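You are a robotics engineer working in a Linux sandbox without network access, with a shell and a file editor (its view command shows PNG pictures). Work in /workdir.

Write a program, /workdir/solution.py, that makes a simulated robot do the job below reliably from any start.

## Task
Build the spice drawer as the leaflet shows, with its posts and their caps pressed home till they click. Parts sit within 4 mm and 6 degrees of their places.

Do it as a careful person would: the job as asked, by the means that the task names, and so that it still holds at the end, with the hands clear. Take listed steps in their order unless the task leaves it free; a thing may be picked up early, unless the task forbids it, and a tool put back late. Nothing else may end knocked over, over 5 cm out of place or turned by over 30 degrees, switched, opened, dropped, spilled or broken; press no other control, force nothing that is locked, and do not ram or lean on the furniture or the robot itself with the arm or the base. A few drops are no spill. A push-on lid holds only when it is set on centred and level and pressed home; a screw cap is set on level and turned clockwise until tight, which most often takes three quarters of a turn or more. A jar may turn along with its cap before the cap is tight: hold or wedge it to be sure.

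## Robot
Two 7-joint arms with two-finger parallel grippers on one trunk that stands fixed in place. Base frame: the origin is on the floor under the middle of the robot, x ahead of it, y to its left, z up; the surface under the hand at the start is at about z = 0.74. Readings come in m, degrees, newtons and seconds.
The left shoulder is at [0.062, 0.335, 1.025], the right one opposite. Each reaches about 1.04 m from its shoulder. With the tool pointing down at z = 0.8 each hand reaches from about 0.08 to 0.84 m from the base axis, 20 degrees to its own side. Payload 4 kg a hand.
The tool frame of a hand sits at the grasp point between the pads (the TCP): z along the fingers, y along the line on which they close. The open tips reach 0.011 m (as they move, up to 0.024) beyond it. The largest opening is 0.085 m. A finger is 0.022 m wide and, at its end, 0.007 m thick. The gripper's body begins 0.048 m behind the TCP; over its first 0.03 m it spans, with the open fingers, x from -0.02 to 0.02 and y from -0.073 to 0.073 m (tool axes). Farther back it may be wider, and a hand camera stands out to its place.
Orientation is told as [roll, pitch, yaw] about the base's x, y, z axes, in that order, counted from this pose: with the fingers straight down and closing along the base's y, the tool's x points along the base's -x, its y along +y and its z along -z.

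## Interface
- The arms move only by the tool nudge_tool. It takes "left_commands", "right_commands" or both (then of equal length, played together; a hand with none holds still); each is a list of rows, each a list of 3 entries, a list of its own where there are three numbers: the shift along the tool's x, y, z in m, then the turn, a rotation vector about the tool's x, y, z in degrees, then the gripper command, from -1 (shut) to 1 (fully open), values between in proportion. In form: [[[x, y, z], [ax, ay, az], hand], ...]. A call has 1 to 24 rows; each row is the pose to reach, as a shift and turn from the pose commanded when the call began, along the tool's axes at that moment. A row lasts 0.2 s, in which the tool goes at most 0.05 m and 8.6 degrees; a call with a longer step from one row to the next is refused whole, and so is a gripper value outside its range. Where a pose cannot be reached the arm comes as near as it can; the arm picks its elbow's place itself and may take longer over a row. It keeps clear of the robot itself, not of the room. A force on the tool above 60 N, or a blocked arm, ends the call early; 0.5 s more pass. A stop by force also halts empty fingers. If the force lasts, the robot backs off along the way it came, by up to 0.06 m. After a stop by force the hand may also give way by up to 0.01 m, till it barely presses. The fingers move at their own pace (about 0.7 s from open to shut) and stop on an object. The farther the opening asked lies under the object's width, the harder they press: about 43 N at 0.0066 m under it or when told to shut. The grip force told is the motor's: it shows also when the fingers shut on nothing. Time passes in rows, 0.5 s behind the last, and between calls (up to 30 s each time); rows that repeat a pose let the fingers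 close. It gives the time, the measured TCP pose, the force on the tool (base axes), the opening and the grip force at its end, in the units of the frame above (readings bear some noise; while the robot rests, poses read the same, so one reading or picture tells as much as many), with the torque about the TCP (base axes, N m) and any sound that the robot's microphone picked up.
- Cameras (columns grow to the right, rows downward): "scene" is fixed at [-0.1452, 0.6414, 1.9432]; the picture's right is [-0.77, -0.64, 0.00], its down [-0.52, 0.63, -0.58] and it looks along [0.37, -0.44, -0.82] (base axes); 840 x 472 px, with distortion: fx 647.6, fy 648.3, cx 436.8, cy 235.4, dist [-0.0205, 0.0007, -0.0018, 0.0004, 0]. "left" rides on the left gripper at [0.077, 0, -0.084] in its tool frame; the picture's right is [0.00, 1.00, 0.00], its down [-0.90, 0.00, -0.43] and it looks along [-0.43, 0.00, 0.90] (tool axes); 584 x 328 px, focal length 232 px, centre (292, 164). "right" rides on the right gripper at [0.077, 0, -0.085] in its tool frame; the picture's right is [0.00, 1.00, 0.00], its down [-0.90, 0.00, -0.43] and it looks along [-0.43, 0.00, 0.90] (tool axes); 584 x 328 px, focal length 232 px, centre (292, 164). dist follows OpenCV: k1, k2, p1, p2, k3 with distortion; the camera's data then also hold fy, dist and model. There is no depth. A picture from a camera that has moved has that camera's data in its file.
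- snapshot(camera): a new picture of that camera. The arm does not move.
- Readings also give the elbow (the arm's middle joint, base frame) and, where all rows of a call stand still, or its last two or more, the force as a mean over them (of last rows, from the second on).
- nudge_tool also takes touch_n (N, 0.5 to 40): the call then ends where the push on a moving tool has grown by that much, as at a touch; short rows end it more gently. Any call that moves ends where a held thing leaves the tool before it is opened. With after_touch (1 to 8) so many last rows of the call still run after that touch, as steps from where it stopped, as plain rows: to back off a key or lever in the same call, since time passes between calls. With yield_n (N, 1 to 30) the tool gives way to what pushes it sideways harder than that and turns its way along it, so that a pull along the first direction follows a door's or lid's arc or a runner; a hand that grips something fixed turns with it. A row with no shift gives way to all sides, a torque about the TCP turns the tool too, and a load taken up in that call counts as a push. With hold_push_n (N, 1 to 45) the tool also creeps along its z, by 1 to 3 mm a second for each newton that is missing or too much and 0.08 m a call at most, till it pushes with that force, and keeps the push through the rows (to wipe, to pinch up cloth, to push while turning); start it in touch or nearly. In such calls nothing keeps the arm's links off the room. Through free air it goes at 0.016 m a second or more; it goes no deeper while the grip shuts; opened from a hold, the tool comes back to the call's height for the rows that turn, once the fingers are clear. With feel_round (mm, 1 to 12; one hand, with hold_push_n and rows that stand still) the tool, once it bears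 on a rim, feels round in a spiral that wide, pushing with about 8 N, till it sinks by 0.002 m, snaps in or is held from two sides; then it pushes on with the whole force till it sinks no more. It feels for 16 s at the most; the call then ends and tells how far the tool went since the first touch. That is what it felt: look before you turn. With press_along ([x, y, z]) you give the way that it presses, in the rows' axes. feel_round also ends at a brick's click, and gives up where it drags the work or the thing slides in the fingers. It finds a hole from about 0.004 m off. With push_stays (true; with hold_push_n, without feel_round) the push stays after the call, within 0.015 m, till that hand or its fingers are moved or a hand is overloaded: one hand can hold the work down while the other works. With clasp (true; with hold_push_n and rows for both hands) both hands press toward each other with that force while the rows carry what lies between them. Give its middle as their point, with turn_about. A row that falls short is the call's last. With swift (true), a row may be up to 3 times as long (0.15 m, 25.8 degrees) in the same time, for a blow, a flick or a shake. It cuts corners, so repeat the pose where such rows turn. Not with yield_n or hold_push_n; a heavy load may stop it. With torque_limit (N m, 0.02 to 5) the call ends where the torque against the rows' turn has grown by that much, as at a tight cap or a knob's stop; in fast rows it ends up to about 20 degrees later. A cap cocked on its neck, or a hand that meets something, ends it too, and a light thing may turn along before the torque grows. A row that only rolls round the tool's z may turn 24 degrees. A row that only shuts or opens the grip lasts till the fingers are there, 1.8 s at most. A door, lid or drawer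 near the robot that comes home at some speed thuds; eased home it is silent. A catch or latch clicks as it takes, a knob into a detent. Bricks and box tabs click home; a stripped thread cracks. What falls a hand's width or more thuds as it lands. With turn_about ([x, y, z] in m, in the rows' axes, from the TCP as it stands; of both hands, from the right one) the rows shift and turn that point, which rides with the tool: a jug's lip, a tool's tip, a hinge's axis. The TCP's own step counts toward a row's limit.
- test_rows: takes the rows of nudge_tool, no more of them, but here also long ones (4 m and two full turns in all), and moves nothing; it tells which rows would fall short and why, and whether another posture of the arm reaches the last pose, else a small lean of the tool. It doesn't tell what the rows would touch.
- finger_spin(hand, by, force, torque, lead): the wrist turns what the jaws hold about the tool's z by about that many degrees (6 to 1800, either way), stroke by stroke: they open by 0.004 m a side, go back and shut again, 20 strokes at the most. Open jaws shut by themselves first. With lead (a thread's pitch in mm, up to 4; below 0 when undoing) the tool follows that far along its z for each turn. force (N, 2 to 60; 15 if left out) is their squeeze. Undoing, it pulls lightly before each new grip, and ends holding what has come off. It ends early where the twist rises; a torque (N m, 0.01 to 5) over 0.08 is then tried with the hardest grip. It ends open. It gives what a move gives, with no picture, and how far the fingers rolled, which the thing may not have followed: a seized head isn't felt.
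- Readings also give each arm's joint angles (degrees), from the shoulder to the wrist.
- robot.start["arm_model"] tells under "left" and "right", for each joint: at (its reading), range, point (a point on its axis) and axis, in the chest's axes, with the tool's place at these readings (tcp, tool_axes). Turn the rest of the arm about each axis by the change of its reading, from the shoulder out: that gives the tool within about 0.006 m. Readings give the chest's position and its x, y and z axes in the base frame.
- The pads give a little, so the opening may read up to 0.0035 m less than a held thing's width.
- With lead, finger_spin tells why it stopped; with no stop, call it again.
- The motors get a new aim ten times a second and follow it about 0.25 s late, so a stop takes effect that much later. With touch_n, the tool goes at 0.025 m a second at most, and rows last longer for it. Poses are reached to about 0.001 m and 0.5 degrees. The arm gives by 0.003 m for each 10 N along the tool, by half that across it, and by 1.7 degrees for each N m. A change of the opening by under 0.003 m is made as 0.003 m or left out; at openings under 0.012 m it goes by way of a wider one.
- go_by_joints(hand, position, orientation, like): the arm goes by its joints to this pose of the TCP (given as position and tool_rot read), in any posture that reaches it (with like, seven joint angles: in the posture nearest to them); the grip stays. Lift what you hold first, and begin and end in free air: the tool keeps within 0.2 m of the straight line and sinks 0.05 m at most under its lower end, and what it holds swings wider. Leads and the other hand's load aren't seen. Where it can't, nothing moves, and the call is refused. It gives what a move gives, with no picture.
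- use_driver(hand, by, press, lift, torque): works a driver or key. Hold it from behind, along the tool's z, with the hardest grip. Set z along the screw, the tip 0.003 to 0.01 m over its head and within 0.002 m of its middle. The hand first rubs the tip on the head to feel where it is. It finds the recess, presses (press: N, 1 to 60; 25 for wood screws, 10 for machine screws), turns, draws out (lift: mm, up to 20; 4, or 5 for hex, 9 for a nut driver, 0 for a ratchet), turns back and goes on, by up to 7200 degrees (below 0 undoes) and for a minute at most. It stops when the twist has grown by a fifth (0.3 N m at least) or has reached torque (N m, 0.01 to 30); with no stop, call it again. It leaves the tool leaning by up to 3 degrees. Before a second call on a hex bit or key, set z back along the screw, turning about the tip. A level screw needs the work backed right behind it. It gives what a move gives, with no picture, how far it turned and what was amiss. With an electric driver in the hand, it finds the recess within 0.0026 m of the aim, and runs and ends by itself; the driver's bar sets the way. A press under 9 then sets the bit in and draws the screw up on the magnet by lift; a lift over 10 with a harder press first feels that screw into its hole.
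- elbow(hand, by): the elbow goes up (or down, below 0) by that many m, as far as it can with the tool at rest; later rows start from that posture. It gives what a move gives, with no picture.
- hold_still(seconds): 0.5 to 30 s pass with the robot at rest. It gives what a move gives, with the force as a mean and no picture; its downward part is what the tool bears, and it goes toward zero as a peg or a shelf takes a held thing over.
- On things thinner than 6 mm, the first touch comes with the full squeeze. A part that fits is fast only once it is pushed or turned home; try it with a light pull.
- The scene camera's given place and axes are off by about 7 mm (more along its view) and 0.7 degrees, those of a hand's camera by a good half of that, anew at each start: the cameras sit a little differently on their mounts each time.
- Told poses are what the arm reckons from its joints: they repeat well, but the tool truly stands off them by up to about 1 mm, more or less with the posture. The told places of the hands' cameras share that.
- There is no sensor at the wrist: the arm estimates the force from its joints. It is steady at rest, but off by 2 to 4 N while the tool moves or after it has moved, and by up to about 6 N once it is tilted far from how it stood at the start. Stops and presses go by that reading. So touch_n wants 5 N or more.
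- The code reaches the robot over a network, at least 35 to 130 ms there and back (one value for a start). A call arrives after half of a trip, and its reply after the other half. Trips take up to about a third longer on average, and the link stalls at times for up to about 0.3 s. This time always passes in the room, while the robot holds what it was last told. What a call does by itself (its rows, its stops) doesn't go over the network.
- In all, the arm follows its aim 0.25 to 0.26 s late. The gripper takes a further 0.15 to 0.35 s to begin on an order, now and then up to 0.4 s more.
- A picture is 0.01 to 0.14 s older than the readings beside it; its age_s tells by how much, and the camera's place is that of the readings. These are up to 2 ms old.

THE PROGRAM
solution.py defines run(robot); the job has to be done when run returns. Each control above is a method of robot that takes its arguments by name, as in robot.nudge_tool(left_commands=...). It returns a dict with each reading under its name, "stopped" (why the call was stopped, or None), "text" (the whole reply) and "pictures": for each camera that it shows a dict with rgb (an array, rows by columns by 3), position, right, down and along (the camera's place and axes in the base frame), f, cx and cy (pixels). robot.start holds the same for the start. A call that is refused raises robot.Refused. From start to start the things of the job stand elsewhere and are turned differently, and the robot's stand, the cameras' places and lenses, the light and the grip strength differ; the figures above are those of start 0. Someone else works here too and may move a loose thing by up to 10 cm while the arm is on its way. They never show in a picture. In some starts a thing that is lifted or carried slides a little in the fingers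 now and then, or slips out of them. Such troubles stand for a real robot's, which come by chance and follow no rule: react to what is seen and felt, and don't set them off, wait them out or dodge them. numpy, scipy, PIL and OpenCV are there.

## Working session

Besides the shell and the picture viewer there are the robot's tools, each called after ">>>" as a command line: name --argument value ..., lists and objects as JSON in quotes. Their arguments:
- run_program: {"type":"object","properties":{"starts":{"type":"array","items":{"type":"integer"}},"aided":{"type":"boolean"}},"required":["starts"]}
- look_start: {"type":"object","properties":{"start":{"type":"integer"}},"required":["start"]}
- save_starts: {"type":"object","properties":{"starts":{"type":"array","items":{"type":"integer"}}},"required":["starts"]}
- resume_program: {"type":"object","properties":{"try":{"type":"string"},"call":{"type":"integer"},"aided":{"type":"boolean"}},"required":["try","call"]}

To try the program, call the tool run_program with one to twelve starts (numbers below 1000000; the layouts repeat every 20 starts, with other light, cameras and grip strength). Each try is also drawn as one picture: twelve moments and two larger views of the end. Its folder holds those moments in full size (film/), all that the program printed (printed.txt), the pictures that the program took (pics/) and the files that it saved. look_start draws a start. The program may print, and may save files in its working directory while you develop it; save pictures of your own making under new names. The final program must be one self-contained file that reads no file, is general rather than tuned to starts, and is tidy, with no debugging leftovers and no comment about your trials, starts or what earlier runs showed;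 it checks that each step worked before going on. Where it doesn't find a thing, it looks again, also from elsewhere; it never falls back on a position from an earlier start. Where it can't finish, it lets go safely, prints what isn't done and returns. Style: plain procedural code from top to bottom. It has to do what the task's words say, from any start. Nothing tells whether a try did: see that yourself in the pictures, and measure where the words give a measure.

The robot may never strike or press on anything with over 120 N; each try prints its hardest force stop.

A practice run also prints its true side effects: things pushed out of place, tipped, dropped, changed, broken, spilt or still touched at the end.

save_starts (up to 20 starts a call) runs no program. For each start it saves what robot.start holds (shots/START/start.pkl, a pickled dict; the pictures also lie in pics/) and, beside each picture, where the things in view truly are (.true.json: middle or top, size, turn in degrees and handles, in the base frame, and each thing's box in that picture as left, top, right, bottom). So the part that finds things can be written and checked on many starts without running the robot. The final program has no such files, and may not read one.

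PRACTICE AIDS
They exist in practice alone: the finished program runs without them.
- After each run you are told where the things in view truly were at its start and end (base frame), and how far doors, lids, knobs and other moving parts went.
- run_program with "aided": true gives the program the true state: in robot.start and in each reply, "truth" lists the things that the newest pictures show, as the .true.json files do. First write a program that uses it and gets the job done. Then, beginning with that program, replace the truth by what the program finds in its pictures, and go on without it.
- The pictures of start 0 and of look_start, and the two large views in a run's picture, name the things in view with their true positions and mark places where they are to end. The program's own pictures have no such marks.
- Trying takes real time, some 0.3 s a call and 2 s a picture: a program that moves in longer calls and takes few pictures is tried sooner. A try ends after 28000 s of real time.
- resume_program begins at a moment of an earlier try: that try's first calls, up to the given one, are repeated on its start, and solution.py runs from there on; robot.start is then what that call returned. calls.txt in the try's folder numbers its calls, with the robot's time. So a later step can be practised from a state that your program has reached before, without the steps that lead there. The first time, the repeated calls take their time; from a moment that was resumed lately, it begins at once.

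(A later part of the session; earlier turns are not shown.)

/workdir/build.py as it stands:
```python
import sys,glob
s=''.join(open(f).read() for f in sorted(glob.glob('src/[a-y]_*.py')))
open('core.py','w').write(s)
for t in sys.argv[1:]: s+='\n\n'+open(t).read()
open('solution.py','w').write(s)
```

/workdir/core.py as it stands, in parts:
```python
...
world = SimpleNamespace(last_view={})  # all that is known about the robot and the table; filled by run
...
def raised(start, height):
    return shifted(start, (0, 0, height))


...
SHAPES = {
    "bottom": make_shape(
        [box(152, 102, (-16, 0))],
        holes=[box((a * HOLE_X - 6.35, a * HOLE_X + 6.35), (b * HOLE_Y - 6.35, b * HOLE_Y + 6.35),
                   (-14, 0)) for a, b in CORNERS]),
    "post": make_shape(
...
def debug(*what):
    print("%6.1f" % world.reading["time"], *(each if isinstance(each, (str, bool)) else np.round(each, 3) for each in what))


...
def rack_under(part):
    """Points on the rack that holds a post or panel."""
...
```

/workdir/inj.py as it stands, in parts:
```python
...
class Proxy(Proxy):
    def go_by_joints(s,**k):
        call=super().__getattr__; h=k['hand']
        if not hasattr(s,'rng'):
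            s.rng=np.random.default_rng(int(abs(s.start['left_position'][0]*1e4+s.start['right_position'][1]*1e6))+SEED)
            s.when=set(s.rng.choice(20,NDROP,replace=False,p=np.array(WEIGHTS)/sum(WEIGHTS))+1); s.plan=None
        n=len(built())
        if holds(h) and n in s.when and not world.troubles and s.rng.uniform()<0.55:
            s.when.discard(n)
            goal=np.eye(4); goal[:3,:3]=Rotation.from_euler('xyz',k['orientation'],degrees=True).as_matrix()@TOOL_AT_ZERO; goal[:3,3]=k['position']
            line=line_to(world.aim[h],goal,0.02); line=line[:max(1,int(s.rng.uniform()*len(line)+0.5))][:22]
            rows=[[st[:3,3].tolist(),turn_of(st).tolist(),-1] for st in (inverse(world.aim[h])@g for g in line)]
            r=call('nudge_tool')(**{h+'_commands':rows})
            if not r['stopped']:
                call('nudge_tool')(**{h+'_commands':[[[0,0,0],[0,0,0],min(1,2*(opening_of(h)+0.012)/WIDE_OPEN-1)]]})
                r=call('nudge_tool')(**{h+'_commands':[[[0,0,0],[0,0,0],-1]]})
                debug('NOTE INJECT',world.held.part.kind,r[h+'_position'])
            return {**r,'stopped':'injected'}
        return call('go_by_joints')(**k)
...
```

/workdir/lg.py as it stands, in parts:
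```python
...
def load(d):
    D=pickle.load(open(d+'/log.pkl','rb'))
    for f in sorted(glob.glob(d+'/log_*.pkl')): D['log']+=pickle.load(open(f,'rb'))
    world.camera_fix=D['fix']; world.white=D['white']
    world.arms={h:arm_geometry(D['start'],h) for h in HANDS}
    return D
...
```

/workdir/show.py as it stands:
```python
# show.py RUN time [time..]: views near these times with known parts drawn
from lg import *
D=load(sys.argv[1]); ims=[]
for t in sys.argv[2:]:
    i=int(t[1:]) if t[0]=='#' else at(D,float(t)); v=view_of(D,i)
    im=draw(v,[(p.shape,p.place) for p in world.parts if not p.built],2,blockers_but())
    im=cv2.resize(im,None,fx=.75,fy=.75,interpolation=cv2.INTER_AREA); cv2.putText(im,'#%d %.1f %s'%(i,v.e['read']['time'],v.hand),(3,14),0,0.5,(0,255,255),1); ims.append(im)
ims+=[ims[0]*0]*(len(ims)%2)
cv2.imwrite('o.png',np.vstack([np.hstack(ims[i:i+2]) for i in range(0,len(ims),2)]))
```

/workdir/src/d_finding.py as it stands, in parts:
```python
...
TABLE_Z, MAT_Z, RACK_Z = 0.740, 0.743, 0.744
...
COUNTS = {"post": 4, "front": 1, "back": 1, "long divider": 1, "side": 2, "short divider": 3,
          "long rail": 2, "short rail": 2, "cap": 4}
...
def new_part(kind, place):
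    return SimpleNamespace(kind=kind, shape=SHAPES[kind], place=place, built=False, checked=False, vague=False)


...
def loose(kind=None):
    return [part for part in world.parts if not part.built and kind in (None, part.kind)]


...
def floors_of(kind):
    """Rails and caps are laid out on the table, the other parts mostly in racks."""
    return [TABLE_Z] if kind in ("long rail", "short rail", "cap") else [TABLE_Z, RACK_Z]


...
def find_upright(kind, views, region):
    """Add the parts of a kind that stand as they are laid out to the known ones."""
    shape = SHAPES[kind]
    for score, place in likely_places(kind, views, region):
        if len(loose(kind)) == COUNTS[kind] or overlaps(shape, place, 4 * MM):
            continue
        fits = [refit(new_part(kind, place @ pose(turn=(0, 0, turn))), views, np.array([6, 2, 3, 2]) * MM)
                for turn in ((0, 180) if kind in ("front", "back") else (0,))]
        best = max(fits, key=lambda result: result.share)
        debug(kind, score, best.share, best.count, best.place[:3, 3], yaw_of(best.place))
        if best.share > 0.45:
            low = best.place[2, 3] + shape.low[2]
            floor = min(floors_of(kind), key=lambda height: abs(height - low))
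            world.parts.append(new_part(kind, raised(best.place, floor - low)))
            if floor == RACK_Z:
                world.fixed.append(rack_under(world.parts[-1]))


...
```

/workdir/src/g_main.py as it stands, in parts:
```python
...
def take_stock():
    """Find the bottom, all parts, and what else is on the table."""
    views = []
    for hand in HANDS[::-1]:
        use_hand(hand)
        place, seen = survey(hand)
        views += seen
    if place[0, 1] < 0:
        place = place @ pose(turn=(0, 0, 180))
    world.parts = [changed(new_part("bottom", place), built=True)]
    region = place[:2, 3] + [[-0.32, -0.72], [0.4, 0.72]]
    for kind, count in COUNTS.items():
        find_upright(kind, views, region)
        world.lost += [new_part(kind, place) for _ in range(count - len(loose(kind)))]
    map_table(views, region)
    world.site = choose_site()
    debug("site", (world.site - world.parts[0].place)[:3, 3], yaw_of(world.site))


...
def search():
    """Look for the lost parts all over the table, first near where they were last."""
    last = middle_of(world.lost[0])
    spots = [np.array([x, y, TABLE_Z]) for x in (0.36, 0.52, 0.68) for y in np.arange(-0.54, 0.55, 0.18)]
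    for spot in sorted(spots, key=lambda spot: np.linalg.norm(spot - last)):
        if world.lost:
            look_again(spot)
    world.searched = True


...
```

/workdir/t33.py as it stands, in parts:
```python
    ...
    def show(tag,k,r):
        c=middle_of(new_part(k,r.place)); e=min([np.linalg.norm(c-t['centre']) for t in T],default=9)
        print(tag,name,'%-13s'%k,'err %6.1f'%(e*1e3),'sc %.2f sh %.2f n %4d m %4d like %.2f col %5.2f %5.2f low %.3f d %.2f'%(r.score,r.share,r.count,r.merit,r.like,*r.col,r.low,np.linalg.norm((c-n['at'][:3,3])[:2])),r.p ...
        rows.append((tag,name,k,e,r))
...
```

>>> resume_program --try "019_start69" --call 619 --aided true

```text
start 69: the program ran to its end; ended at 1896 s after 539 calls; force stops 0; side effects: none; picture: runs/021_start69/film.png
truly, at the start (base frame, m): drawer bottom middle [0.635, 0.0, 0.751], turned -90.0 degrees; drawer front middle [0.615, 0.218, 0.777], turned 0.0 degrees; drawer back middle [0.615, 0.278, 0.777], turned -180.0 degrees; drawer side middle [0.699, -0.186, 0.773], turned -2.0 degrees; long rail middle [0.628, 0.426, 0.747], turned -8.0 degrees; short rail middle [0.502, 0.091, 0.747], turned -90.0 degrees; drawer side middle [0.695, -0.26, 0.777], turned 0.0 degrees; long rail middle [0.575, 0.553, 0.747], turned -13.0 degrees; short rail middle [0.475, -0.118, 0.747], turned -65.0 degrees; short divider middle [0.695, -0.305, 0.773], turned 0.0 degrees; short divider middle [0.695, -0.35, 0.773], turned 0.0 degrees; short divider middle [0.695, -0.395, 0.773], turned 0.0 degrees; long divider middle [0.615, 0.33, 0.773], turned 0.0 degrees; corner post middle [0.555, -0.22, 0.796], turned -90.0 degrees; corner post middle [0.555, -0.28, 0.796],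 turned -90.0 degrees; corner post middle [0.555, -0.34, 0.796], turned -90.0 degrees
truly, at the end (base frame, m): drawer bottom middle [0.635, 0.0, 0.751], turned -90.0 degrees; drawer front middle [0.542, 0.0, 0.792], turned -90.0 degrees; drawer back middle [0.719, 0.001, 0.792], turned 90.0 degrees; drawer side middle [0.635, -0.135, 0.792], turned 0.0 degrees; long rail middle [0.549, 0.0, 0.832], turned -90.0 degrees; short rail middle [0.635, 0.136, 0.832], turned 0.0 degrees; drawer side middle [0.635, 0.137, 0.792], turned 0.0 degrees; long rail middle [0.721, 0.0, 0.832], turned -90.0 degrees; short rail middle [0.636, -0.136, 0.832], turned 0.0 degrees; short divider middle [0.636, -0.065, 0.788], turned 0.0 degrees; short divider middle [0.636, 0.001, 0.788], turned 0.0 degrees; short divider middle [0.636, 0.066, 0.788], turned 0.0 degrees; long divider middle [0.636, 0.001, 0.788], turned 90.0 degrees; corner post middle [0.721, 0.136, 0.799], turned -90.0 degrees; corner post middle [0.549, -0.136, 0.799], turned -90.0 degrees; corner post middle [0.721, -0.136, 0.799], turned -90.0 degrees
DONE 21
```

```bash
cd /workdir && grep -E "TROUBLE|NOTE|park|HANDOVER|taken|Error|dragged|pressed|!!" runs/021_start69/debug.txt | cut -c1-200; ls runs/021_start69 | tr '\n' ' '; grep -E "TROUBLE|drawer is" runs/014_start71/debug.txt | head -3
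```

```text
1040.7 NOTE found short divider [ 0.66 -0.19  0.76] [0.   0.84 0.55] -0.033
1040.7 NOTE drag short divider right 0.075 [ 0.66 -0.19  0.76] [ 0.02 -0.02  0.  ] [-0.  0.  0.] 60.0 0.0
1084.0   pressed [0.71 1.37 3.67] [1.4 0.1 2.4]
1085.8   dragged [ 17.81 -15.63   5.67] [0.  1.3 6.5]
1087.8 TROUBLE the short divider cannot be gripped where it lies [ 0.68 -0.2   0.76]
1129.5 NOTE found short divider [ 0.67 -0.2   0.77] [-0.    1.    0.01] 8.031
1129.5 BUILD short divider right 12.321 [ 0.67 -0.17] to [ 0.64 -0.07] heading 8.032 tilt 14.916 [-59.82  19.92  29.  ] 0.063 HANDOVER
1212.5   taken 5.1 [-2.   1.1  1.9] [ 1.3 -2.8 -2.2]
   !! 782 1341.3 stopped in row 6 (left hand): the held thing left the tool; the commanded pose is now the measured one []
1341.3 TROUBLE the long rail has slipped out [0.58 0.55 0.85]
1370.1 NOTE found long rail [0.57 0.55 0.75] [-0.   -0.01  1.  ] 166.176
calls.txt ck_0635.pkl ck_0663.pkl ck_0726.pkl ck_0768.pkl ck_0803.pkl ck_0841.pkl ck_0880.pkl ck_0918.pkl ck_0961.pkl ck_1006.pkl ck_1053.pkl ck_1099.pkl debug.txt film film.png log.pkl log_00.pkl log_01.pkl pics printed.txt replies.txt solution.py  481.0 TROUBLE the fingers do not hold the part
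1104.8 TROUBLE the drawer is not where it was
    raise Trouble("the drawer is not where it was")
```

View /workdir/runs/021_start69/film.png

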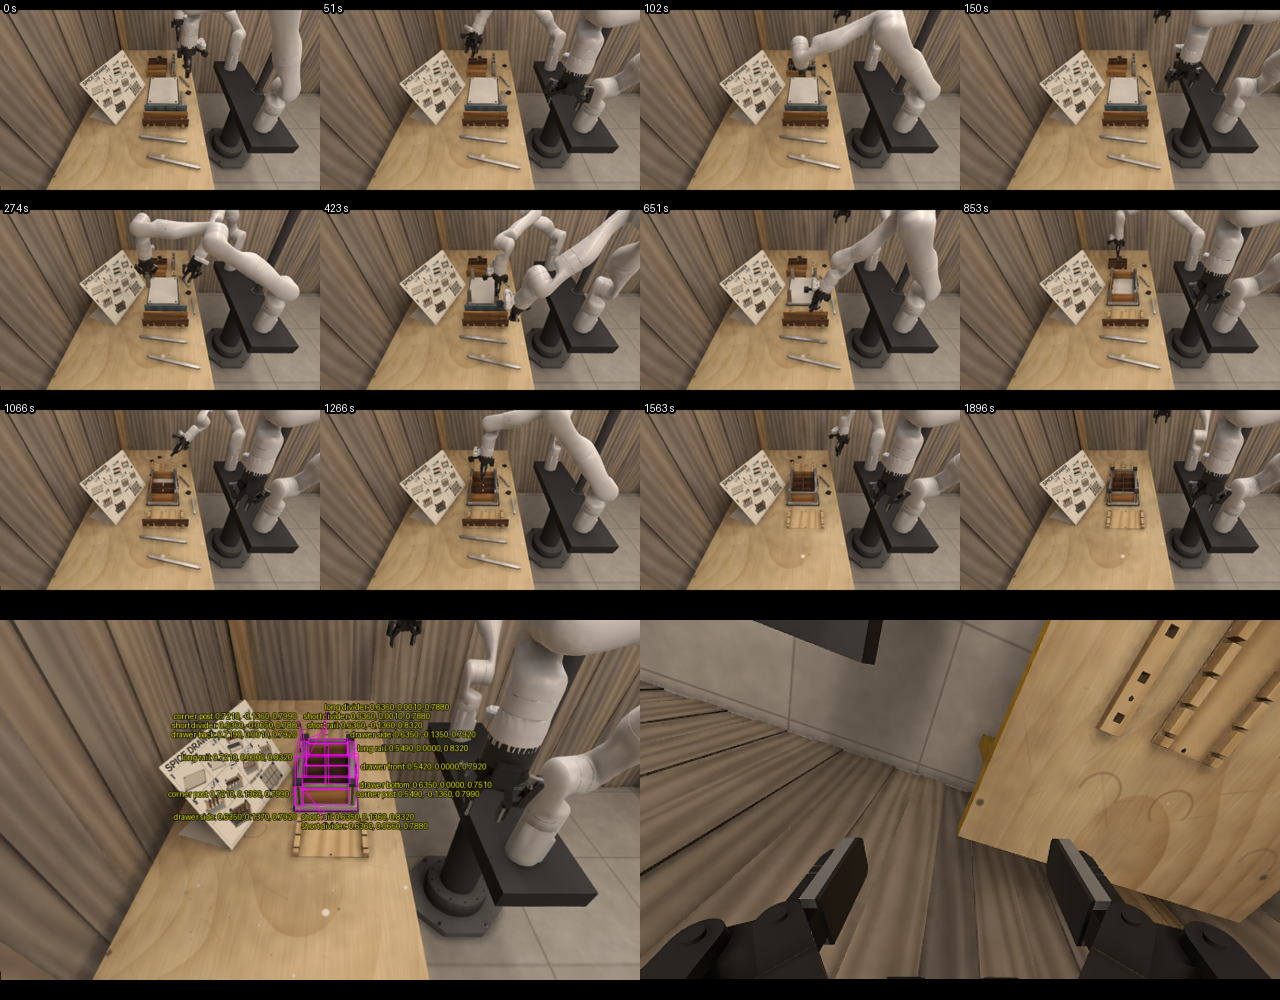

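```bash
cd /workdir && python3 build.py dbg.py inj.py && tail -25 solution.py | head -3
```

```text
    pickle.dump(dict(log=[],notes=LOG,fix=world.camera_fix,white=world.white,start={k:v for k,v in robot.start.items() if k!='pictures'}),open('log.pkl','wb'))
def resumed(): job()
```

>>> run_program --starts '[200,201,202,203,204,205,206,207]' --aided true

```text
start 200: the program ran to its end; ended at 219 s after 101 calls; force stops 0; side effects: sd post0 is still touched; picture: runs/022_start200/film.png
truly, at the start (base frame, m): drawer bottom middle [0.485, 0.0, 0.751], turned -90.0 degrees; drawer front middle [0.465, 0.218, 0.777], turned 0.0 degrees; drawer back middle [0.465, 0.278, 0.777], turned -180.0 degrees; drawer side middle [0.545, -0.215, 0.777], turned 0.0 degrees; long rail middle [0.43, 0.392, 0.747], turned 0.0 degrees; short rail middle [0.323, 0.017, 0.747], turned -99.0 degrees; drawer side middle [0.545, -0.26, 0.777], turned 0.0 degrees; long rail middle [0.444, 0.482, 0.747], turned 179.0 degrees; short rail middle [0.315, -0.273, 0.747], turned 82.0 degrees; short divider middle [0.545, -0.305, 0.773], turned 0.0 degrees; short divider middle [0.545, -0.35, 0.773], turned 0.0 degrees; short divider middle [0.545, -0.395, 0.773], turned 0.0 degrees; long divider middle [0.465, 0.33, 0.773], turned 0.0 degrees; corner post middle [0.405, -0.22, 0.796], turned -90.0 degrees; corner post middle [0.405, -0.28, 0.796], turned -90.0 degrees; corner post middle [0.405, -0.34, 0.796], turned -90.0 degrees
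truly, at the end (base frame, m): drawer bottom middle [0.485, 0.0, 0.751], turned -90.0 degrees; drawer front middle [0.465, 0.218, 0.777], turned 0.0 degrees; drawer back middle [0.465, 0.278, 0.777], turned -180.0 degrees; drawer side middle [0.545, -0.215, 0.777], turned 0.0 degrees; long rail middle [0.43, 0.392, 0.747], turned 0.0 degrees; short rail middle [0.323, 0.017, 0.747], turned -99.0 degrees; drawer side middle [0.545, -0.26, 0.777], turned 0.0 degrees; long rail middle [0.444, 0.482, 0.747], turned 179.0 degrees; short rail middle [0.315, -0.273, 0.747], turned 82.0 degrees; short divider middle [0.545, -0.305, 0.773], turned 0.0 degrees; short divider middle [0.545, -0.35, 0.773], turned 0.0 degrees; short divider middle [0.545, -0.395, 0.773], turned 0.0 degrees; long divider middle [0.465, 0.33, 0.773], turned 0.0 degrees; corner post middle [0.406, -0.219, 0.919], turned -90.0 degrees; corner post middle [0.405, -0.28, 0.796], turned -90.0 degrees; corner post middle [0.405, -0.34, 0.796], turned -90.0 degrees
FAILED TypeError("argument of type 'function' is not iterable") 1

start 201: the program ran to its end; ended at 212 s after 103 calls; force stops 0; side effects: sd post1 is still touched; picture: runs/022_start201/film.png
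truly, at the start (base frame, m): drawer bottom middle [0.553, 0.04, 0.751], turned -115.0 degrees; drawer front middle [0.474, 0.557, 0.773], turned -172.0 degrees; drawer back middle [0.515, 0.328, 0.777], turned -180.0 degrees; drawer side middle [0.595, -0.165, 0.777], turned 0.0 degrees; long rail middle [0.649, 0.434, 0.747], turned -174.0 degrees; short rail middle [0.341, 0.153, 0.747], turned -95.0 degrees; drawer side middle [0.595, -0.21, 0.777], turned 0.0 degrees; long rail middle [0.541, 0.484, 0.747], turned -3.0 degrees; short rail middle [0.372, -0.081, 0.747], turned -89.0 degrees; short divider middle [0.595, -0.255, 0.773], turned 0.0 degrees; short divider middle [0.595, -0.3, 0.773], turned 0.0 degrees; short divider middle [0.595, -0.345, 0.773], turned 0.0 degrees; long divider middle [0.515, 0.38, 0.773], turned 0.0 degrees; corner post middle [0.455, -0.17, 0.796], turned -90.0 degrees; corner post middle [0.455, -0.23, 0.796], turned -90.0 degrees; corner post middle [0.455, -0.29, 0.796], turned -90.0 degrees
truly, at the end (base frame, m): drawer bottom middle [0.553, 0.04, 0.751], turned -115.0 degrees; drawer front middle [0.474, 0.557, 0.773], turned -172.0 degrees; drawer back middle [0.515, 0.328, 0.777], turned -180.0 degrees; drawer side middle [0.595, -0.165, 0.777], turned 0.0 degrees; long rail middle [0.649, 0.434, 0.747], turned -174.0 degrees; short rail middle [0.341, 0.153, 0.747], turned -95.0 degrees; drawer side middle [0.595, -0.21, 0.777], turned 0.0 degrees; long rail middle [0.541, 0.484, 0.747], turned -3.0 degrees; short rail middle [0.372, -0.081, 0.747], turned -89.0 degrees; short divider middle [0.595, -0.255, 0.773], turned 0.0 degrees; short divider middle [0.595, -0.3, 0.773], turned 0.0 degrees; short divider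 middle [0.595, -0.345, 0.773], turned 0.0 degrees; long divider middle [0.515, 0.38, 0.773], turned 0.0 degrees; corner post middle [0.455, -0.17, 0.796], turned -90.0 degrees; corner post middle [0.455, -0.23, 0.922], turned -89.0 degrees; corner post middle [0.455, -0.29, 0.796], turned -90.0 degrees
FAILED TypeError("argument of type 'function' is not iterable") 1

start 202: the program ran to its end; ended at 219 s after 101 calls; force stops 0; side effects: sd post1 is still touched; picture: runs/022_start202/film.png
truly, at the start (base frame, m): drawer bottom middle [0.585, -0.047, 0.751], turned -86.0 degrees; drawer front middle [0.565, 0.167, 0.777], turned 0.0 degrees; drawer back middle [0.565, 0.228, 0.777], turned -180.0 degrees; drawer side middle [0.645, -0.265, 0.777], turned 0.0 degrees; long rail middle [0.633, 0.327, 0.747], turned -6.0 degrees; short rail middle [0.408, 0.08, 0.747], turned -92.0 degrees; drawer side middle [0.645, -0.31, 0.777], turned 0.0 degrees; long rail middle [0.62, 0.498, 0.747], turned -23.0 degrees; short rail middle [0.393, -0.188, 0.747], turned -102.0 degrees; short divider middle [0.645, -0.355, 0.773], turned 0.0 degrees; short divider middle [0.645, -0.4, 0.773], turned 0.0 degrees; short divider middle [0.645, -0.445, 0.773], turned 0.0 degrees; long divider middle [0.565, 0.28, 0.773], turned 0.0 degrees; corner post middle [0.505, -0.27, 0.796], turned -90.0 degrees; corner post middle [0.505, -0.33, 0.796], turned -90.0 degrees; corner post middle [0.505, -0.39, 0.796], turned -90.0 degrees
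truly, at the end (base frame, m): drawer bottom middle [0.585, -0.047, 0.751], turned -86.0 degrees; drawer front middle [0.565, 0.167, 0.777], turned 0.0 degrees; drawer back middle [0.565, 0.228, 0.777], turned -180.0 degrees; drawer side middle [0.645, -0.265, 0.777], turned 0.0 degrees; long rail middle [0.633, 0.327, 0.747], turned -6.0 degrees; short rail middle [0.408, 0.08, 0.747], turned -92.0 degrees; drawer side middle [0.645, -0.31, 0.777], turned 0.0 degrees; long rail middle [0.62, 0.498, 0.747], turned -23.0 degrees; short rail middle [0.393, -0.188, 0.747], turned -102.0 degrees; short divider middle [0.645, -0.355, 0.773], turned 0.0 degrees; short divider middle [0.645, -0.4, 0.773], turned 0.0 degrees; short divider middle [0.645, -0.445, 0.773], turned 0.0 degrees; long divider middle [0.565, 0.28, 0.773], turned 0.0 degrees; corner post middle [0.505, -0.27, 0.796], turned -90.0 degrees; corner post middle [0.505, -0.33, 0.922], turned -90.0 degrees; corner post middle [0.505, -0.39, 0.796], turned -90.0 degrees
FAILED TypeError("argument of type 'function' is not iterable") 1

start 203: the program ran to its end; ended at 211 s after 103 calls; force stops 0; side effects: sd post0 is still touched; picture: runs/022_start203/film.png
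truly, at the start (base frame, m): drawer bottom middle [0.527, 0.099, 0.751], turned -90.0 degrees; drawer front middle [0.515, 0.317, 0.777], turned 0.0 degrees; drawer back middle [0.515, 0.378, 0.777], turned -180.0 degrees; drawer side middle [0.595, -0.115, 0.777], turned 0.0 degrees; long rail middle [0.456, 0.648, 0.747], turned 46.0 degrees; short rail middle [0.329, 0.194, 0.747], turned -94.0 degrees; drawer side middle [0.595, -0.16, 0.777], turned 0.0 degrees; long rail middle [0.56, 0.491, 0.747], turned -177.0 degrees; short rail middle [0.342, 0.015, 0.747], turned -112.0 degrees; short divider middle [0.595, -0.205, 0.773], turned 0.0 degrees; short divider middle [0.595, -0.25, 0.773], turned 0.0 degrees; short divider middle [0.571, -0.332, 0.769], turned -10.0 degrees; long divider middle [0.515, 0.43, 0.773], turned 0.0 degrees; corner post middle [0.455, -0.12, 0.796], turned -90.0 degrees; corner post middle [0.455, -0.18, 0.796], turned -90.0 degrees; corner post middle [0.455, -0.24, 0.796], turned -90.0 degrees
truly, at the end (base frame, m): drawer bottom middle [0.527, 0.099, 0.751], turned -90.0 degrees; drawer front middle [0.515, 0.317, 0.777], turned 0.0 degrees; drawer back middle [0.515, 0.378, 0.777], turned -180.0 degrees; drawer side middle [0.595, -0.115, 0.777], turned 0.0 degrees; long rail middle [0.456, 0.648, 0.747], turned 46.0 degrees; short rail middle [0.329, 0.194, 0.747], turned -94.0 degrees; drawer side middle [0.595, -0.16, 0.777], turned 0.0 degrees; short rail middle [0.342, 0.015, 0.747], turned -112.0 degrees; short divider middle [0.595, -0.205, 0.773], turned 0.0 degrees; short divider middle [0.595, -0.25, 0.773], turned 0.0 degrees; short divider middle [0.571, -0.332, 0.769], turned -10.0 degrees; long divider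 middle [0.515, 0.43, 0.773], turned 0.0 degrees; corner post middle [0.454, -0.12, 0.922], turned -90.0 degrees; corner post middle [0.455, -0.18, 0.796], turned -90.0 degrees; corner post middle [0.455, -0.24, 0.796], turned -90.0 degrees; corner post middle [0.455, -0.3, 0.796], turned -90.0 degrees
FAILED TypeError("argument of type 'function' is not iterable") 1

start 204: the program ran to its end; ended at 211 s after 101 calls; force stops 0; side effects: sd tie1 is still touched; picture: runs/022_start204/film.png
truly, at the start (base frame, m): drawer bottom middle [0.535, -0.05, 0.751], turned -90.0 degrees; drawer front middle [0.515, 0.168, 0.777], turned 0.0 degrees; drawer back middle [0.515, 0.228, 0.777], turned -180.0 degrees; drawer side middle [0.588, -0.233, 0.773], turned 1.0 degrees; long rail middle [0.478, 0.353, 0.747], turned 16.0 degrees; short rail middle [0.359, 0.041, 0.747], turned -88.0 degrees; drawer side middle [0.587, -0.31, 0.777], turned 0.0 degrees; long rail middle [0.469, 0.462, 0.747], turned -168.0 degrees; short rail middle [0.409, -0.001, 0.747], turned 90.0 degrees; short divider middle [0.595, -0.355, 0.773], turned 0.0 degrees; short divider middle [0.595, -0.4, 0.773], turned 0.0 degrees; short divider middle [0.595, -0.445, 0.773], turned 0.0 degrees; long divider middle [0.515, 0.28, 0.773], turned 0.0 degrees; corner post middle [0.455, -0.27, 0.796], turned -90.0 degrees; corner post middle [0.455, -0.33, 0.796], turned -90.0 degrees; corner post middle [0.455, -0.39, 0.796], turned -90.0 degrees
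truly, at the end (base frame, m): drawer bottom middle [0.535, -0.05, 0.751], turned -90.0 degrees; drawer front middle [0.515, 0.168, 0.777], turned 0.0 degrees; drawer back middle [0.515, 0.228, 0.777], turned -180.0 degrees; drawer side middle [0.588, -0.233, 0.773], turned 1.0 degrees; long rail middle [0.478, 0.353, 0.747], turned 16.0 degrees; short rail middle [0.359, 0.041, 0.747], turned -88.0 degrees; drawer side middle [0.587, -0.31, 0.777], turned 0.0 degrees; long rail middle [0.469, 0.462, 0.747], turned -168.0 degrees; short rail middle [0.41, -0.001, 0.877], turned 90.0 degrees; short divider middle [0.595, -0.355, 0.773], turned 0.0 degrees; short divider middle [0.595, -0.4, 0.773], turned 0.0 degrees; short divider middle [0.595, -0.445, 0.773], turned 0.0 degrees; long divider middle [0.515, 0.28, 0.773], turned 0.0 degrees; corner post middle [0.455, -0.27, 0.796], turned -90.0 degrees; corner post middle [0.455, -0.33, 0.796], turned -90.0 degrees; corner post middle [0.455, -0.39, 0.796], turned -90.0 degrees
FAILED TypeError("argument of type 'function' is not iterable") 1

start 205: the program ran to its end; ended at 204 s after 101 calls; force stops 0; side effects: sd post1 is still touched; picture: runs/022_start205/film.png
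truly, at the start (base frame, m): drawer bottom middle [0.659, 0.016, 0.751], turned 2.0 degrees; drawer front middle [0.615, 0.167, 0.777], turned 0.0 degrees; drawer back middle [0.615, 0.228, 0.777], turned -180.0 degrees; drawer side middle [0.695, -0.265, 0.777], turned 0.0 degrees; long rail middle [0.615, 0.335, 0.747], turned 0.0 degrees; short rail middle [0.451, 0.202, 0.747], turned -94.0 degrees; drawer side middle [0.695, -0.31, 0.777], turned 0.0 degrees; long rail middle [0.655, 0.472, 0.747], turned 1.0 degrees; short rail middle [0.439, -0.182, 0.747], turned -83.0 degrees; short divider middle [0.695, -0.355, 0.773], turned 0.0 degrees; short divider middle [0.695, -0.4, 0.773], turned 0.0 degrees; short divider middle [0.695, -0.445, 0.773], turned 0.0 degrees; long divider middle [0.615, 0.28, 0.773], turned 0.0 degrees; corner post middle [0.555, -0.27, 0.796], turned -90.0 degrees; corner post middle [0.555, -0.33, 0.796], turned -90.0 degrees; corner post middle [0.555, -0.39, 0.796], turned -90.0 degrees
truly, at the end (base frame, m): drawer bottom middle [0.659, 0.016, 0.751], turned 2.0 degrees; drawer front middle [0.615, 0.167, 0.777], turned 0.0 degrees; drawer back middle [0.615, 0.228, 0.777], turned -180.0 degrees; drawer side middle [0.695, -0.265, 0.777], turned 0.0 degrees; long rail middle [0.615, 0.335, 0.747], turned 0.0 degrees; short rail middle [0.451, 0.202, 0.747], turned -94.0 degrees; drawer side middle [0.695, -0.31, 0.777], turned 0.0 degrees; long rail middle [0.655, 0.472, 0.747], turned 1.0 degrees; short rail middle [0.439, -0.182, 0.747], turned -83.0 degrees; short divider middle [0.695, -0.355, 0.773], turned 0.0 degrees; short divider middle [0.695, -0.4, 0.773], turned 0.0 degrees; short divider middle [0.695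, -0.445, 0.773], turned 0.0 degrees; long divider middle [0.615, 0.28, 0.773], turned 0.0 degrees; corner post middle [0.555, -0.27, 0.796], turned -90.0 degrees; corner post middle [0.555, -0.33, 0.922], turned -90.0 degrees; corner post middle [0.555, -0.39, 0.796], turned -90.0 degrees
FAILED TypeError("argument of type 'function' is not iterable") 1

start 206: the program ran to its end; ended at 200 s after 101 calls; force stops 0; side effects: sd post0 is still touched; picture: runs/022_start206/film.png
truly, at the start (base frame, m): drawer bottom middle [0.679, 0.061, 0.751], turned 77.0 degrees; drawer front middle [0.615, 0.267, 0.777], turned 0.0 degrees; drawer back middle [0.615, 0.328, 0.777], turned -180.0 degrees; drawer side middle [0.69, -0.141, 0.773], turned 3.0 degrees; long rail middle [0.632, 0.435, 0.747], turned 1.0 degrees; short rail middle [0.45, 0.139, 0.747], turned 83.0 degrees; drawer side middle [0.695, -0.21, 0.777], turned 0.0 degrees; long rail middle [0.538, 0.594, 0.747], turned -54.0 degrees; short rail middle [0.474, -0.053, 0.747], turned -89.0 degrees; short divider middle [0.695, -0.255, 0.773], turned 0.0 degrees; short divider middle [0.695, -0.3, 0.773], turned 0.0 degrees; short divider middle [0.787, -0.368, 0.769], turned 21.0 degrees; long divider middle [0.615, 0.38, 0.773], turned 0.0 degrees; corner post middle [0.555, -0.17, 0.796], turned -90.0 degrees; corner post middle [0.555, -0.23, 0.796], turned -90.0 degrees; corner post middle [0.555, -0.29, 0.796], turned -90.0 degrees
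truly, at the end (base frame, m): drawer bottom middle [0.679, 0.061, 0.751], turned 77.0 degrees; drawer front middle [0.615, 0.267, 0.777], turned 0.0 degrees; drawer back middle [0.615, 0.328, 0.777], turned -180.0 degrees; drawer side middle [0.69, -0.141, 0.773], turned 3.0 degrees; long rail middle [0.632, 0.435, 0.747], turned 1.0 degrees; short rail middle [0.45, 0.139, 0.747], turned 83.0 degrees; drawer side middle [0.695, -0.21, 0.777], turned 0.0 degrees; long rail middle [0.538, 0.594, 0.747], turned -54.0 degrees; short rail middle [0.474, -0.053, 0.747], turned -89.0 degrees; short divider middle [0.695, -0.255, 0.773], turned 0.0 degrees; short divider middle [0.695, -0.3, 0.773], turned 0.0 degrees; short divider middle [0.787, -0.368, 0.769], turned 21.0 degrees; long divider middle [0.615, 0.38, 0.773], turned 0.0 degrees; corner post middle [0.554, -0.17, 0.922], turned -90.0 degrees; corner post middle [0.555, -0.23, 0.796], turned -90.0 degrees; corner post middle [0.555, -0.29, 0.796], turned -90.0 degrees
FAILED TypeError("argument of type 'function' is not iterable") 1

start 207: the program ran to its end; ended at 749 s after 321 calls; force stops 0; side effects: sd tie1 is still touched; picture: runs/022_start207/film.png
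truly, at the start (base frame, m): drawer bottom middle [0.535, -0.1, 0.751], turned -90.0 degrees; drawer front middle [0.515, 0.118, 0.777], turned 0.0 degrees; drawer back middle [0.515, 0.178, 0.777], turned -180.0 degrees; drawer side middle [0.595, -0.315, 0.777], turned 0.0 degrees; long rail middle [0.594, 0.273, 0.747], turned -6.0 degrees; short rail middle [0.342, -0.119, 0.747], turned -99.0 degrees; drawer side middle [0.595, -0.36, 0.777], turned 0.0 degrees; long rail middle [0.58, 0.373, 0.747], turned 10.0 degrees; short rail middle [0.396, -0.169, 0.747], turned -85.0 degrees; short divider middle [0.595, -0.405, 0.773], turned 0.0 degrees; short divider middle [0.595, -0.45, 0.773], turned 0.0 degrees; short divider middle [0.555, -0.541, 0.769], turned 3.0 degrees; long divider middle [0.515, 0.23, 0.773], turned 0.0 degrees; corner post middle [0.455, -0.32, 0.796], turned -90.0 degrees; corner post middle [0.455, -0.38, 0.796], turned -90.0 degrees; corner post middle [0.455, -0.44, 0.796], turned -90.0 degrees
truly, at the end (base frame, m): drawer bottom middle [0.535, -0.1, 0.751], turned -90.0 degrees; drawer front middle [0.515, 0.118, 0.777], turned 0.0 degrees; drawer back middle [0.515, 0.178, 0.777], turned -180.0 degrees; drawer side middle [0.595, -0.315, 0.777], turned 0.0 degrees; long rail middle [0.594, 0.273, 0.747], turned -6.0 degrees; short rail middle [0.342, -0.119, 0.747], turned -99.0 degrees; drawer side middle [0.595, -0.36, 0.777], turned 0.0 degrees; long rail middle [0.58, 0.373, 0.747], turned 10.0 degrees; short rail middle [0.396, -0.17, 0.877], turned -85.0 degrees; short divider middle [0.595, -0.405, 0.773], turned 0.0 degrees; short divider middle [0.595, -0.45, 0.773], turned 0.0 degrees; short divider middle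 [0.555, -0.541, 0.769], turned 3.0 degrees; long divider middle [0.515, 0.23, 0.773], turned 0.0 degrees; corner post middle [0.455, -0.32, 0.796], turned -90.0 degrees; corner post middle [0.455, -0.38, 0.796], turned -90.0 degrees; corner post middle [0.455, -0.44, 0.796], turned -90.0 degrees
FAILED TypeError("argument of type 'function' is not iterable") 1
```

```bash
cd /workdir && sed -i "s/if not hasattr(s,'rng'):/if 'rng' not in vars(s):/" inj.py && grep -vE "candidate|confirm|drawer " runs/022_start207/debug.txt | cut -c1-150 | head -50
```

```text
  26.9 bottom 0.863 [ 0.53 -0.1   0.76] 89.948
  95.1 right 0.815 [ 0.54 -0.1   0.76] 90.032 [1.41 2.83 2.15]
 102.2 bottom 1.029 [ 0.54 -0.1   0.76] 89.948
 173.1 left 0.823 [ 0.54 -0.1   0.76] 89.948 [3.04 0.63 5.17]
 173.1 post 0.95 0.567 997 [ 0.46 -0.5   0.76] 89.317
 173.1 post 0.929 0.643 1136 [ 0.46 -0.44  0.76] 89.343
 173.1 post 0.9 0.531 844 [ 0.46 -0.38  0.76] 89.755
 173.1 post 0.802 0.579 1341 [ 0.46 -0.32  0.76] 0.171
 173.1 front 1.531 0.736 504 [0.52 0.12 0.74] -0.03
 173.1 back 1.321 0.726 1043 [0.52 0.18 0.74] 179.994
 173.1 long divider 1.098 0.765 859 [0.52 0.23 0.74] 0.0
 173.1 side 1.389 0.74 331 [ 0.59 -0.36  0.74] -0.098
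 173.1 side 1.371 0.819 348 [ 0.59 -0.32  0.74] -0.013
 173.1 short divider 0.988 0.638 567 [ 0.59 -0.41  0.74] -0.031
 173.1 short divider 0.907 0.629 569 [ 0.59 -0.45  0.74] 0.057
 173.1 short divider 0.845 0.254 641 [ 0.53 -0.55  0.74] 3.326
 173.1 short divider 0.837 0.194 603 [ 0.31 -0.38  0.74] 89.864
 173.1 short divider 0.815 0.195 544 [ 0.31 -0.44  0.74] 90.145
 173.1 short divider 0.79 0.181 393 [0.53 0.19 0.74] -0.562
 173.1 short divider 0.789 0.315 558 [ 0.55 -0.54  0.75] 6.208
 173.1 short divider 0.784 0.231 523 [ 0.43 -0.41  0.74] 89.363
 173.1 short divider 0.75 0.167 281 [ 0.64 -0.77  0.75] 0.137
 173.1 short divider 0.738 0.182 396 [ 0.31 -0.52  0.74] 90.181
 173.1 short divider 0.721 0.16 593 [ 0.31 -0.31  0.74] 89.951
 173.1 short divider 0.719 0.21 477 [ 0.67 -0.45  0.74] 80.775
 173.1 short divider 0.71 0.216 515 [ 0.43 -0.48  0.74] 89.455
 173.1 short divider 0.705 0.195 574 [ 0.5  -0.42  0.74] 89.96
 173.1 long rail 1.308 0.761 549 [0.58 0.37 0.74] 9.936
 173.1 long rail 1.286 0.728 522 [0.59 0.27 0.74] 173.58
 173.1 short rail 1.27 0.68 247 [ 0.34 -0.12  0.74] 81.338
 173.1 short rail 1.269 0.693 603 [ 0.4  -0.17  0.74] 95.181
 173.1 cap 1.335 0.887 177 [ 0.36 -0.31  0.74] 154.803
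 173.1 cap 1.325 0.834 271 [ 0.59 -0.63  0.74] 135.971
 173.1 cap 1.228 0.787 122 [ 0.38 -0.54  0.74] 81.331
 173.1 cap 1.191 0.875 160 [ 0.34 -0.44  0.74] 138.234
 173.1 site [0. 0. 0.] -90.052
 696.7 NOTE found short divider [ 0.55 -0.54  0.77] [0.01 0.   1.  ] -177.049
 696.7 park short rail right 1.258 [ 0.4  -0.17] [0.34 0.1 ] 90.0
 746.9   gripped 14.1 [-0.4  -0.01 -0.11] [ 0.14 -0.1  -0.14] [0.5 0.  0.1]
Traceback (most recent call last):
  File "solution.py", line 2107, in run
    start_up(Proxy(robot)); job()
                            ~~~^^
  File "solution.py", line 2057, in job
    reason = assemble()
  File "solution.py", line 2045, in assemble
    next_step()
    ~~~~~~~~~^^
  File "solution.py", line 2026, in next_step
    make_room(open_places()[0][0])
```

```bash
cd /workdir && python3 - <<'E'
def sub(f,a,b,n=1):
    s=open(f).read(); assert s.count(a)>=1,(f,a); open(f,'w').write(s.replace(a,b,n))
sub('src/d_finding.py','''    """Add the parts of a kind that stand as they are laid out to the known ones."""
    shape = SHAPES[kind]
''','''    """Add the parts of a kind that stand as they are laid out to the known ones, the others to the lost."""
    shape, doubtful = SHAPES[kind], [SimpleNamespace(share=0, place=world.parts[0].place)]
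''')
sub('src/d_finding.py','''        if best.share > 0.45:
            low = best.place[2, 3] + shape.low[2]
            floor = min(floors_of(kind), key=lambda height: abs(height - low))
            world.parts.append(new_part(kind, raised(best.place, floor - low)))
            if floor == RACK_Z:
                world.fixed.append(rack_under(world.parts[-1]))
''','''        if best.share < 0.45:
            doubtful.append(best)
            continue
        low = best.place[2, 3] + shape.low[2]
        floor = min(floors_of(kind), key=lambda height: abs(height - low))
        world.parts.append(new_part(kind, raised(best.place, floor - low)))
        if floor == RACK_Z:
            world.fixed.append(rack_under(world.parts[-1]))
    hint = max(doubtful, key=lambda result: result.share).place
    world.lost += [new_part(kind, hint) for _ in range(COUNTS[kind] - len(loose(kind)))]
''')
sub('src/g_main.py','''    for kind, count in COUNTS.items():
        find_upright(kind, views, region)
        world.lost += [new_part(kind, place) for _ in range(count - len(loose(kind)))]
''','''    for kind in COUNTS:
        find_upright(kind, views, region)
''')
sub('src/g_main.py','''    for spot in sorted(spots, key=lambda spot: np.linalg.norm(spot - last)):''','''    for spot in sorted([last, *spots], key=lambda spot: np.linalg.norm(spot - last)):''')
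E
python3 build.py dbg.py inj.py && python3 lint.py
```

```text
undefined set()
unused {'run'}
```

>>> run_program --starts '[207]' --aided true

```text
start 207: the program ran to its end; ended at 1145 s after 515 calls; force stops 0; side effects: none; picture: runs/023_start207/film.png
truly, at the start (base frame, m): drawer bottom middle [0.535, -0.1, 0.751], turned -90.0 degrees; drawer front middle [0.515, 0.118, 0.777], turned 0.0 degrees; drawer back middle [0.515, 0.178, 0.777], turned -180.0 degrees; drawer side middle [0.595, -0.315, 0.777], turned 0.0 degrees; long rail middle [0.594, 0.273, 0.747], turned -6.0 degrees; short rail middle [0.342, -0.119, 0.747], turned -99.0 degrees; drawer side middle [0.595, -0.36, 0.777], turned 0.0 degrees; long rail middle [0.58, 0.373, 0.747], turned 10.0 degrees; short rail middle [0.396, -0.169, 0.747], turned -85.0 degrees; short divider middle [0.595, -0.405, 0.773], turned 0.0 degrees; short divider middle [0.595, -0.45, 0.773], turned 0.0 degrees; short divider middle [0.555, -0.541, 0.769], turned 3.0 degrees; long divider middle [0.515, 0.23, 0.773], turned 0.0 degrees; corner post middle [0.455, -0.32, 0.796], turned -90.0 degrees; corner post middle [0.455, -0.38, 0.796], turned -90.0 degrees; corner post middle [0.455, -0.44, 0.796], turned -90.0 degrees
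truly, at the end (base frame, m): drawer bottom middle [0.535, -0.102, 0.751], turned -90.0 degrees; drawer front middle [0.496, 0.074, 0.753], turned 0.0 degrees; drawer back middle [0.515, 0.178, 0.777], turned -180.0 degrees; drawer side middle [0.595, -0.315, 0.777], turned 0.0 degrees; long rail middle [0.594, 0.273, 0.747], turned -6.0 degrees; short rail middle [0.342, -0.119, 0.747], turned -99.0 degrees; drawer side middle [0.595, -0.36, 0.777], turned 0.0 degrees; long rail middle [0.58, 0.373, 0.747], turned 10.0 degrees; short rail middle [0.335, 0.1, 0.747], turned -90.0 degrees; short divider middle [0.595, -0.405, 0.773], turned 0.0 degrees; short divider middle [0.595, -0.45, 0.773], turned 0.0 degrees; short divider middle [0.555, -0.541, 0.769], turned 3.0 degrees; long divider middle [0.515, 0.23, 0.773], turned 0.0 degrees; corner post middle [0.621, -0.238, 0.799], turned -90.0 degrees; corner post middle [0.449, 0.034, 0.799], turned -90.0 degrees; corner post middle [0.621, 0.034, 0.799], turned -90.0 degrees
FAILED RuntimeError('the front cannot be gripped where it lies') 5
```

```bash
cd /workdir && export OMP_NUM_THREADS=1 OPENBLAS_NUM_THREADS=1 && cat > ev.sh <<'E'
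for d in "$@"; do echo "== $d $(cat $d/printed.txt)"; grep -E "TROUBLE|NOTE|park|HANDOVER|taken|Error|dragged|!!" $d/debug.txt | grep -v "left the tool\|thud" | sed -E 's/ +/ /g; s/ heading.*HANDOVER/ HANDOVER/; s/NOTE //' | cut -c1-${W:-130}; done
E
sh ev.sh runs/023_start207; python3 - <<'E'
from lg import *
D=load('runs/023_start207'); n=len(D['log']); print(n)
import os; os.system("python3 show.py runs/023_start207 '#%d' '#%d' '#%d' '#%d'"%(n-7,n-5,n-3,n-1))
E
```

```text
== runs/023_start207 FAILED RuntimeError('the front cannot be gripped where it lies') 5
 225.9 found short divider [ 0.55 -0.54 0.77] [-0. 0. 1.] 2.846
 225.9 park short rail right 1.22 [ 0.4 -0.17] [0.34 0.1 ] -90.0
 632.5 INJECT front [0.53 0.09 0.94]
 635.8 TROUBLE the front has slipped out [0.5 0.09 0.9 ]
 668.1 found front [0.51 0.07 0.75] [0. 0.85 0.53] 0.014
 668.1 drag front left -1.016 [0.51 0.07 0.75] [-0.02 -0. 0. ] [-0.07 0.01 0.01] -90.0 0.0
 707.1 dragged [-19.76 0.31 10.82] [5. 2.9 6.7]
 708.9 TROUBLE the front cannot be gripped where it lies [0.49 0.07 0.75]
 739.3 found front [0.5 0.07 0.75] [0. 0.85 0.53] -0.006
 739.3 drag front left -1.015 [0.5 0.07 0.75] [-0.02 0. 0. ] [-0.07 0.01 0.01] -90.0 0.0
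 779.2 dragged [-23.46 -0.08 6.21] [-0.9 3. 1.7]
 781.0 TROUBLE the front cannot be gripped where it lies [0.47 0.07 0.75]
 812.1 found front [0.5 0.07 0.75] [-0. 0.87 0.49] -0.036
 812.1 drag front left -1.036 [0.5 0.07 0.75] [-0.02 0. 0. ] [-0.07 0.01 0.01] -90.0 0.0
 849.8 dragged [-23.64 0.14 6.9 ] [-0.8 2.1 1.5]
 851.6 TROUBLE the front cannot be gripped where it lies [0.47 0.07 0.75]
 882.5 found front [0.5 0.07 0.75] [-0. 0.85 0.53] -0.016
 882.5 drag front left -1.015 [0.5 0.07 0.75] [-0.02 0. 0. ] [-0.07 0.01 0.01] -90.0 0.0
 920.6 dragged [-24.33 0.32 7.08] [-1.6 2.9 3.4]
 922.6 TROUBLE the front cannot be gripped where it lies [0.47 0.07 0.75]
 953.6 found front [0.5 0.07 0.75] [-0. 0.85 0.53] -0.027
 953.6 drag front left -1.015 [0.5 0.07 0.75] [-0.02 0. 0. ] [-0.07 0.01 0.01] -90.0 0.0
 991.8 dragged [-23.8 0.04 6.51] [-1.8 2.7 2.6]
 993.6 TROUBLE the front cannot be gripped where it lies [0.47 0.07 0.75]
1024.7 found front [0.5 0.07 0.75] [-0. 0.85 0.53] -0.021
1024.7 drag front left -1.015 [0.5 0.07 0.75] [-0.02 0. 0. ] [-0.07 0.01 0.01] -90.0 0.0
1062.6 dragged [-23.77 0.33 5.87] [-0.4 3.3 2. ]
1064.3 TROUBLE the front cannot be gripped where it lies [0.47 0.07 0.75]
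1095.5 found front [0.5 0.07 0.75] [-0. 0.85 0.53] -0.007
1095.5 drag front left -1.015 [0.5 0.07 0.75] [-0.02 0. 0. ] [-0.07 0.01 0.01] -90.0 0.0
1134.2 dragged [-24.08 -0.01 5.67] [-1.3 3.4 4.2]
1135.9 TROUBLE the front cannot be gripped where it lies [0.47 0.07 0.75]
 raise RuntimeError(reason)
RuntimeError: the front cannot be gripped where it lies
128
```

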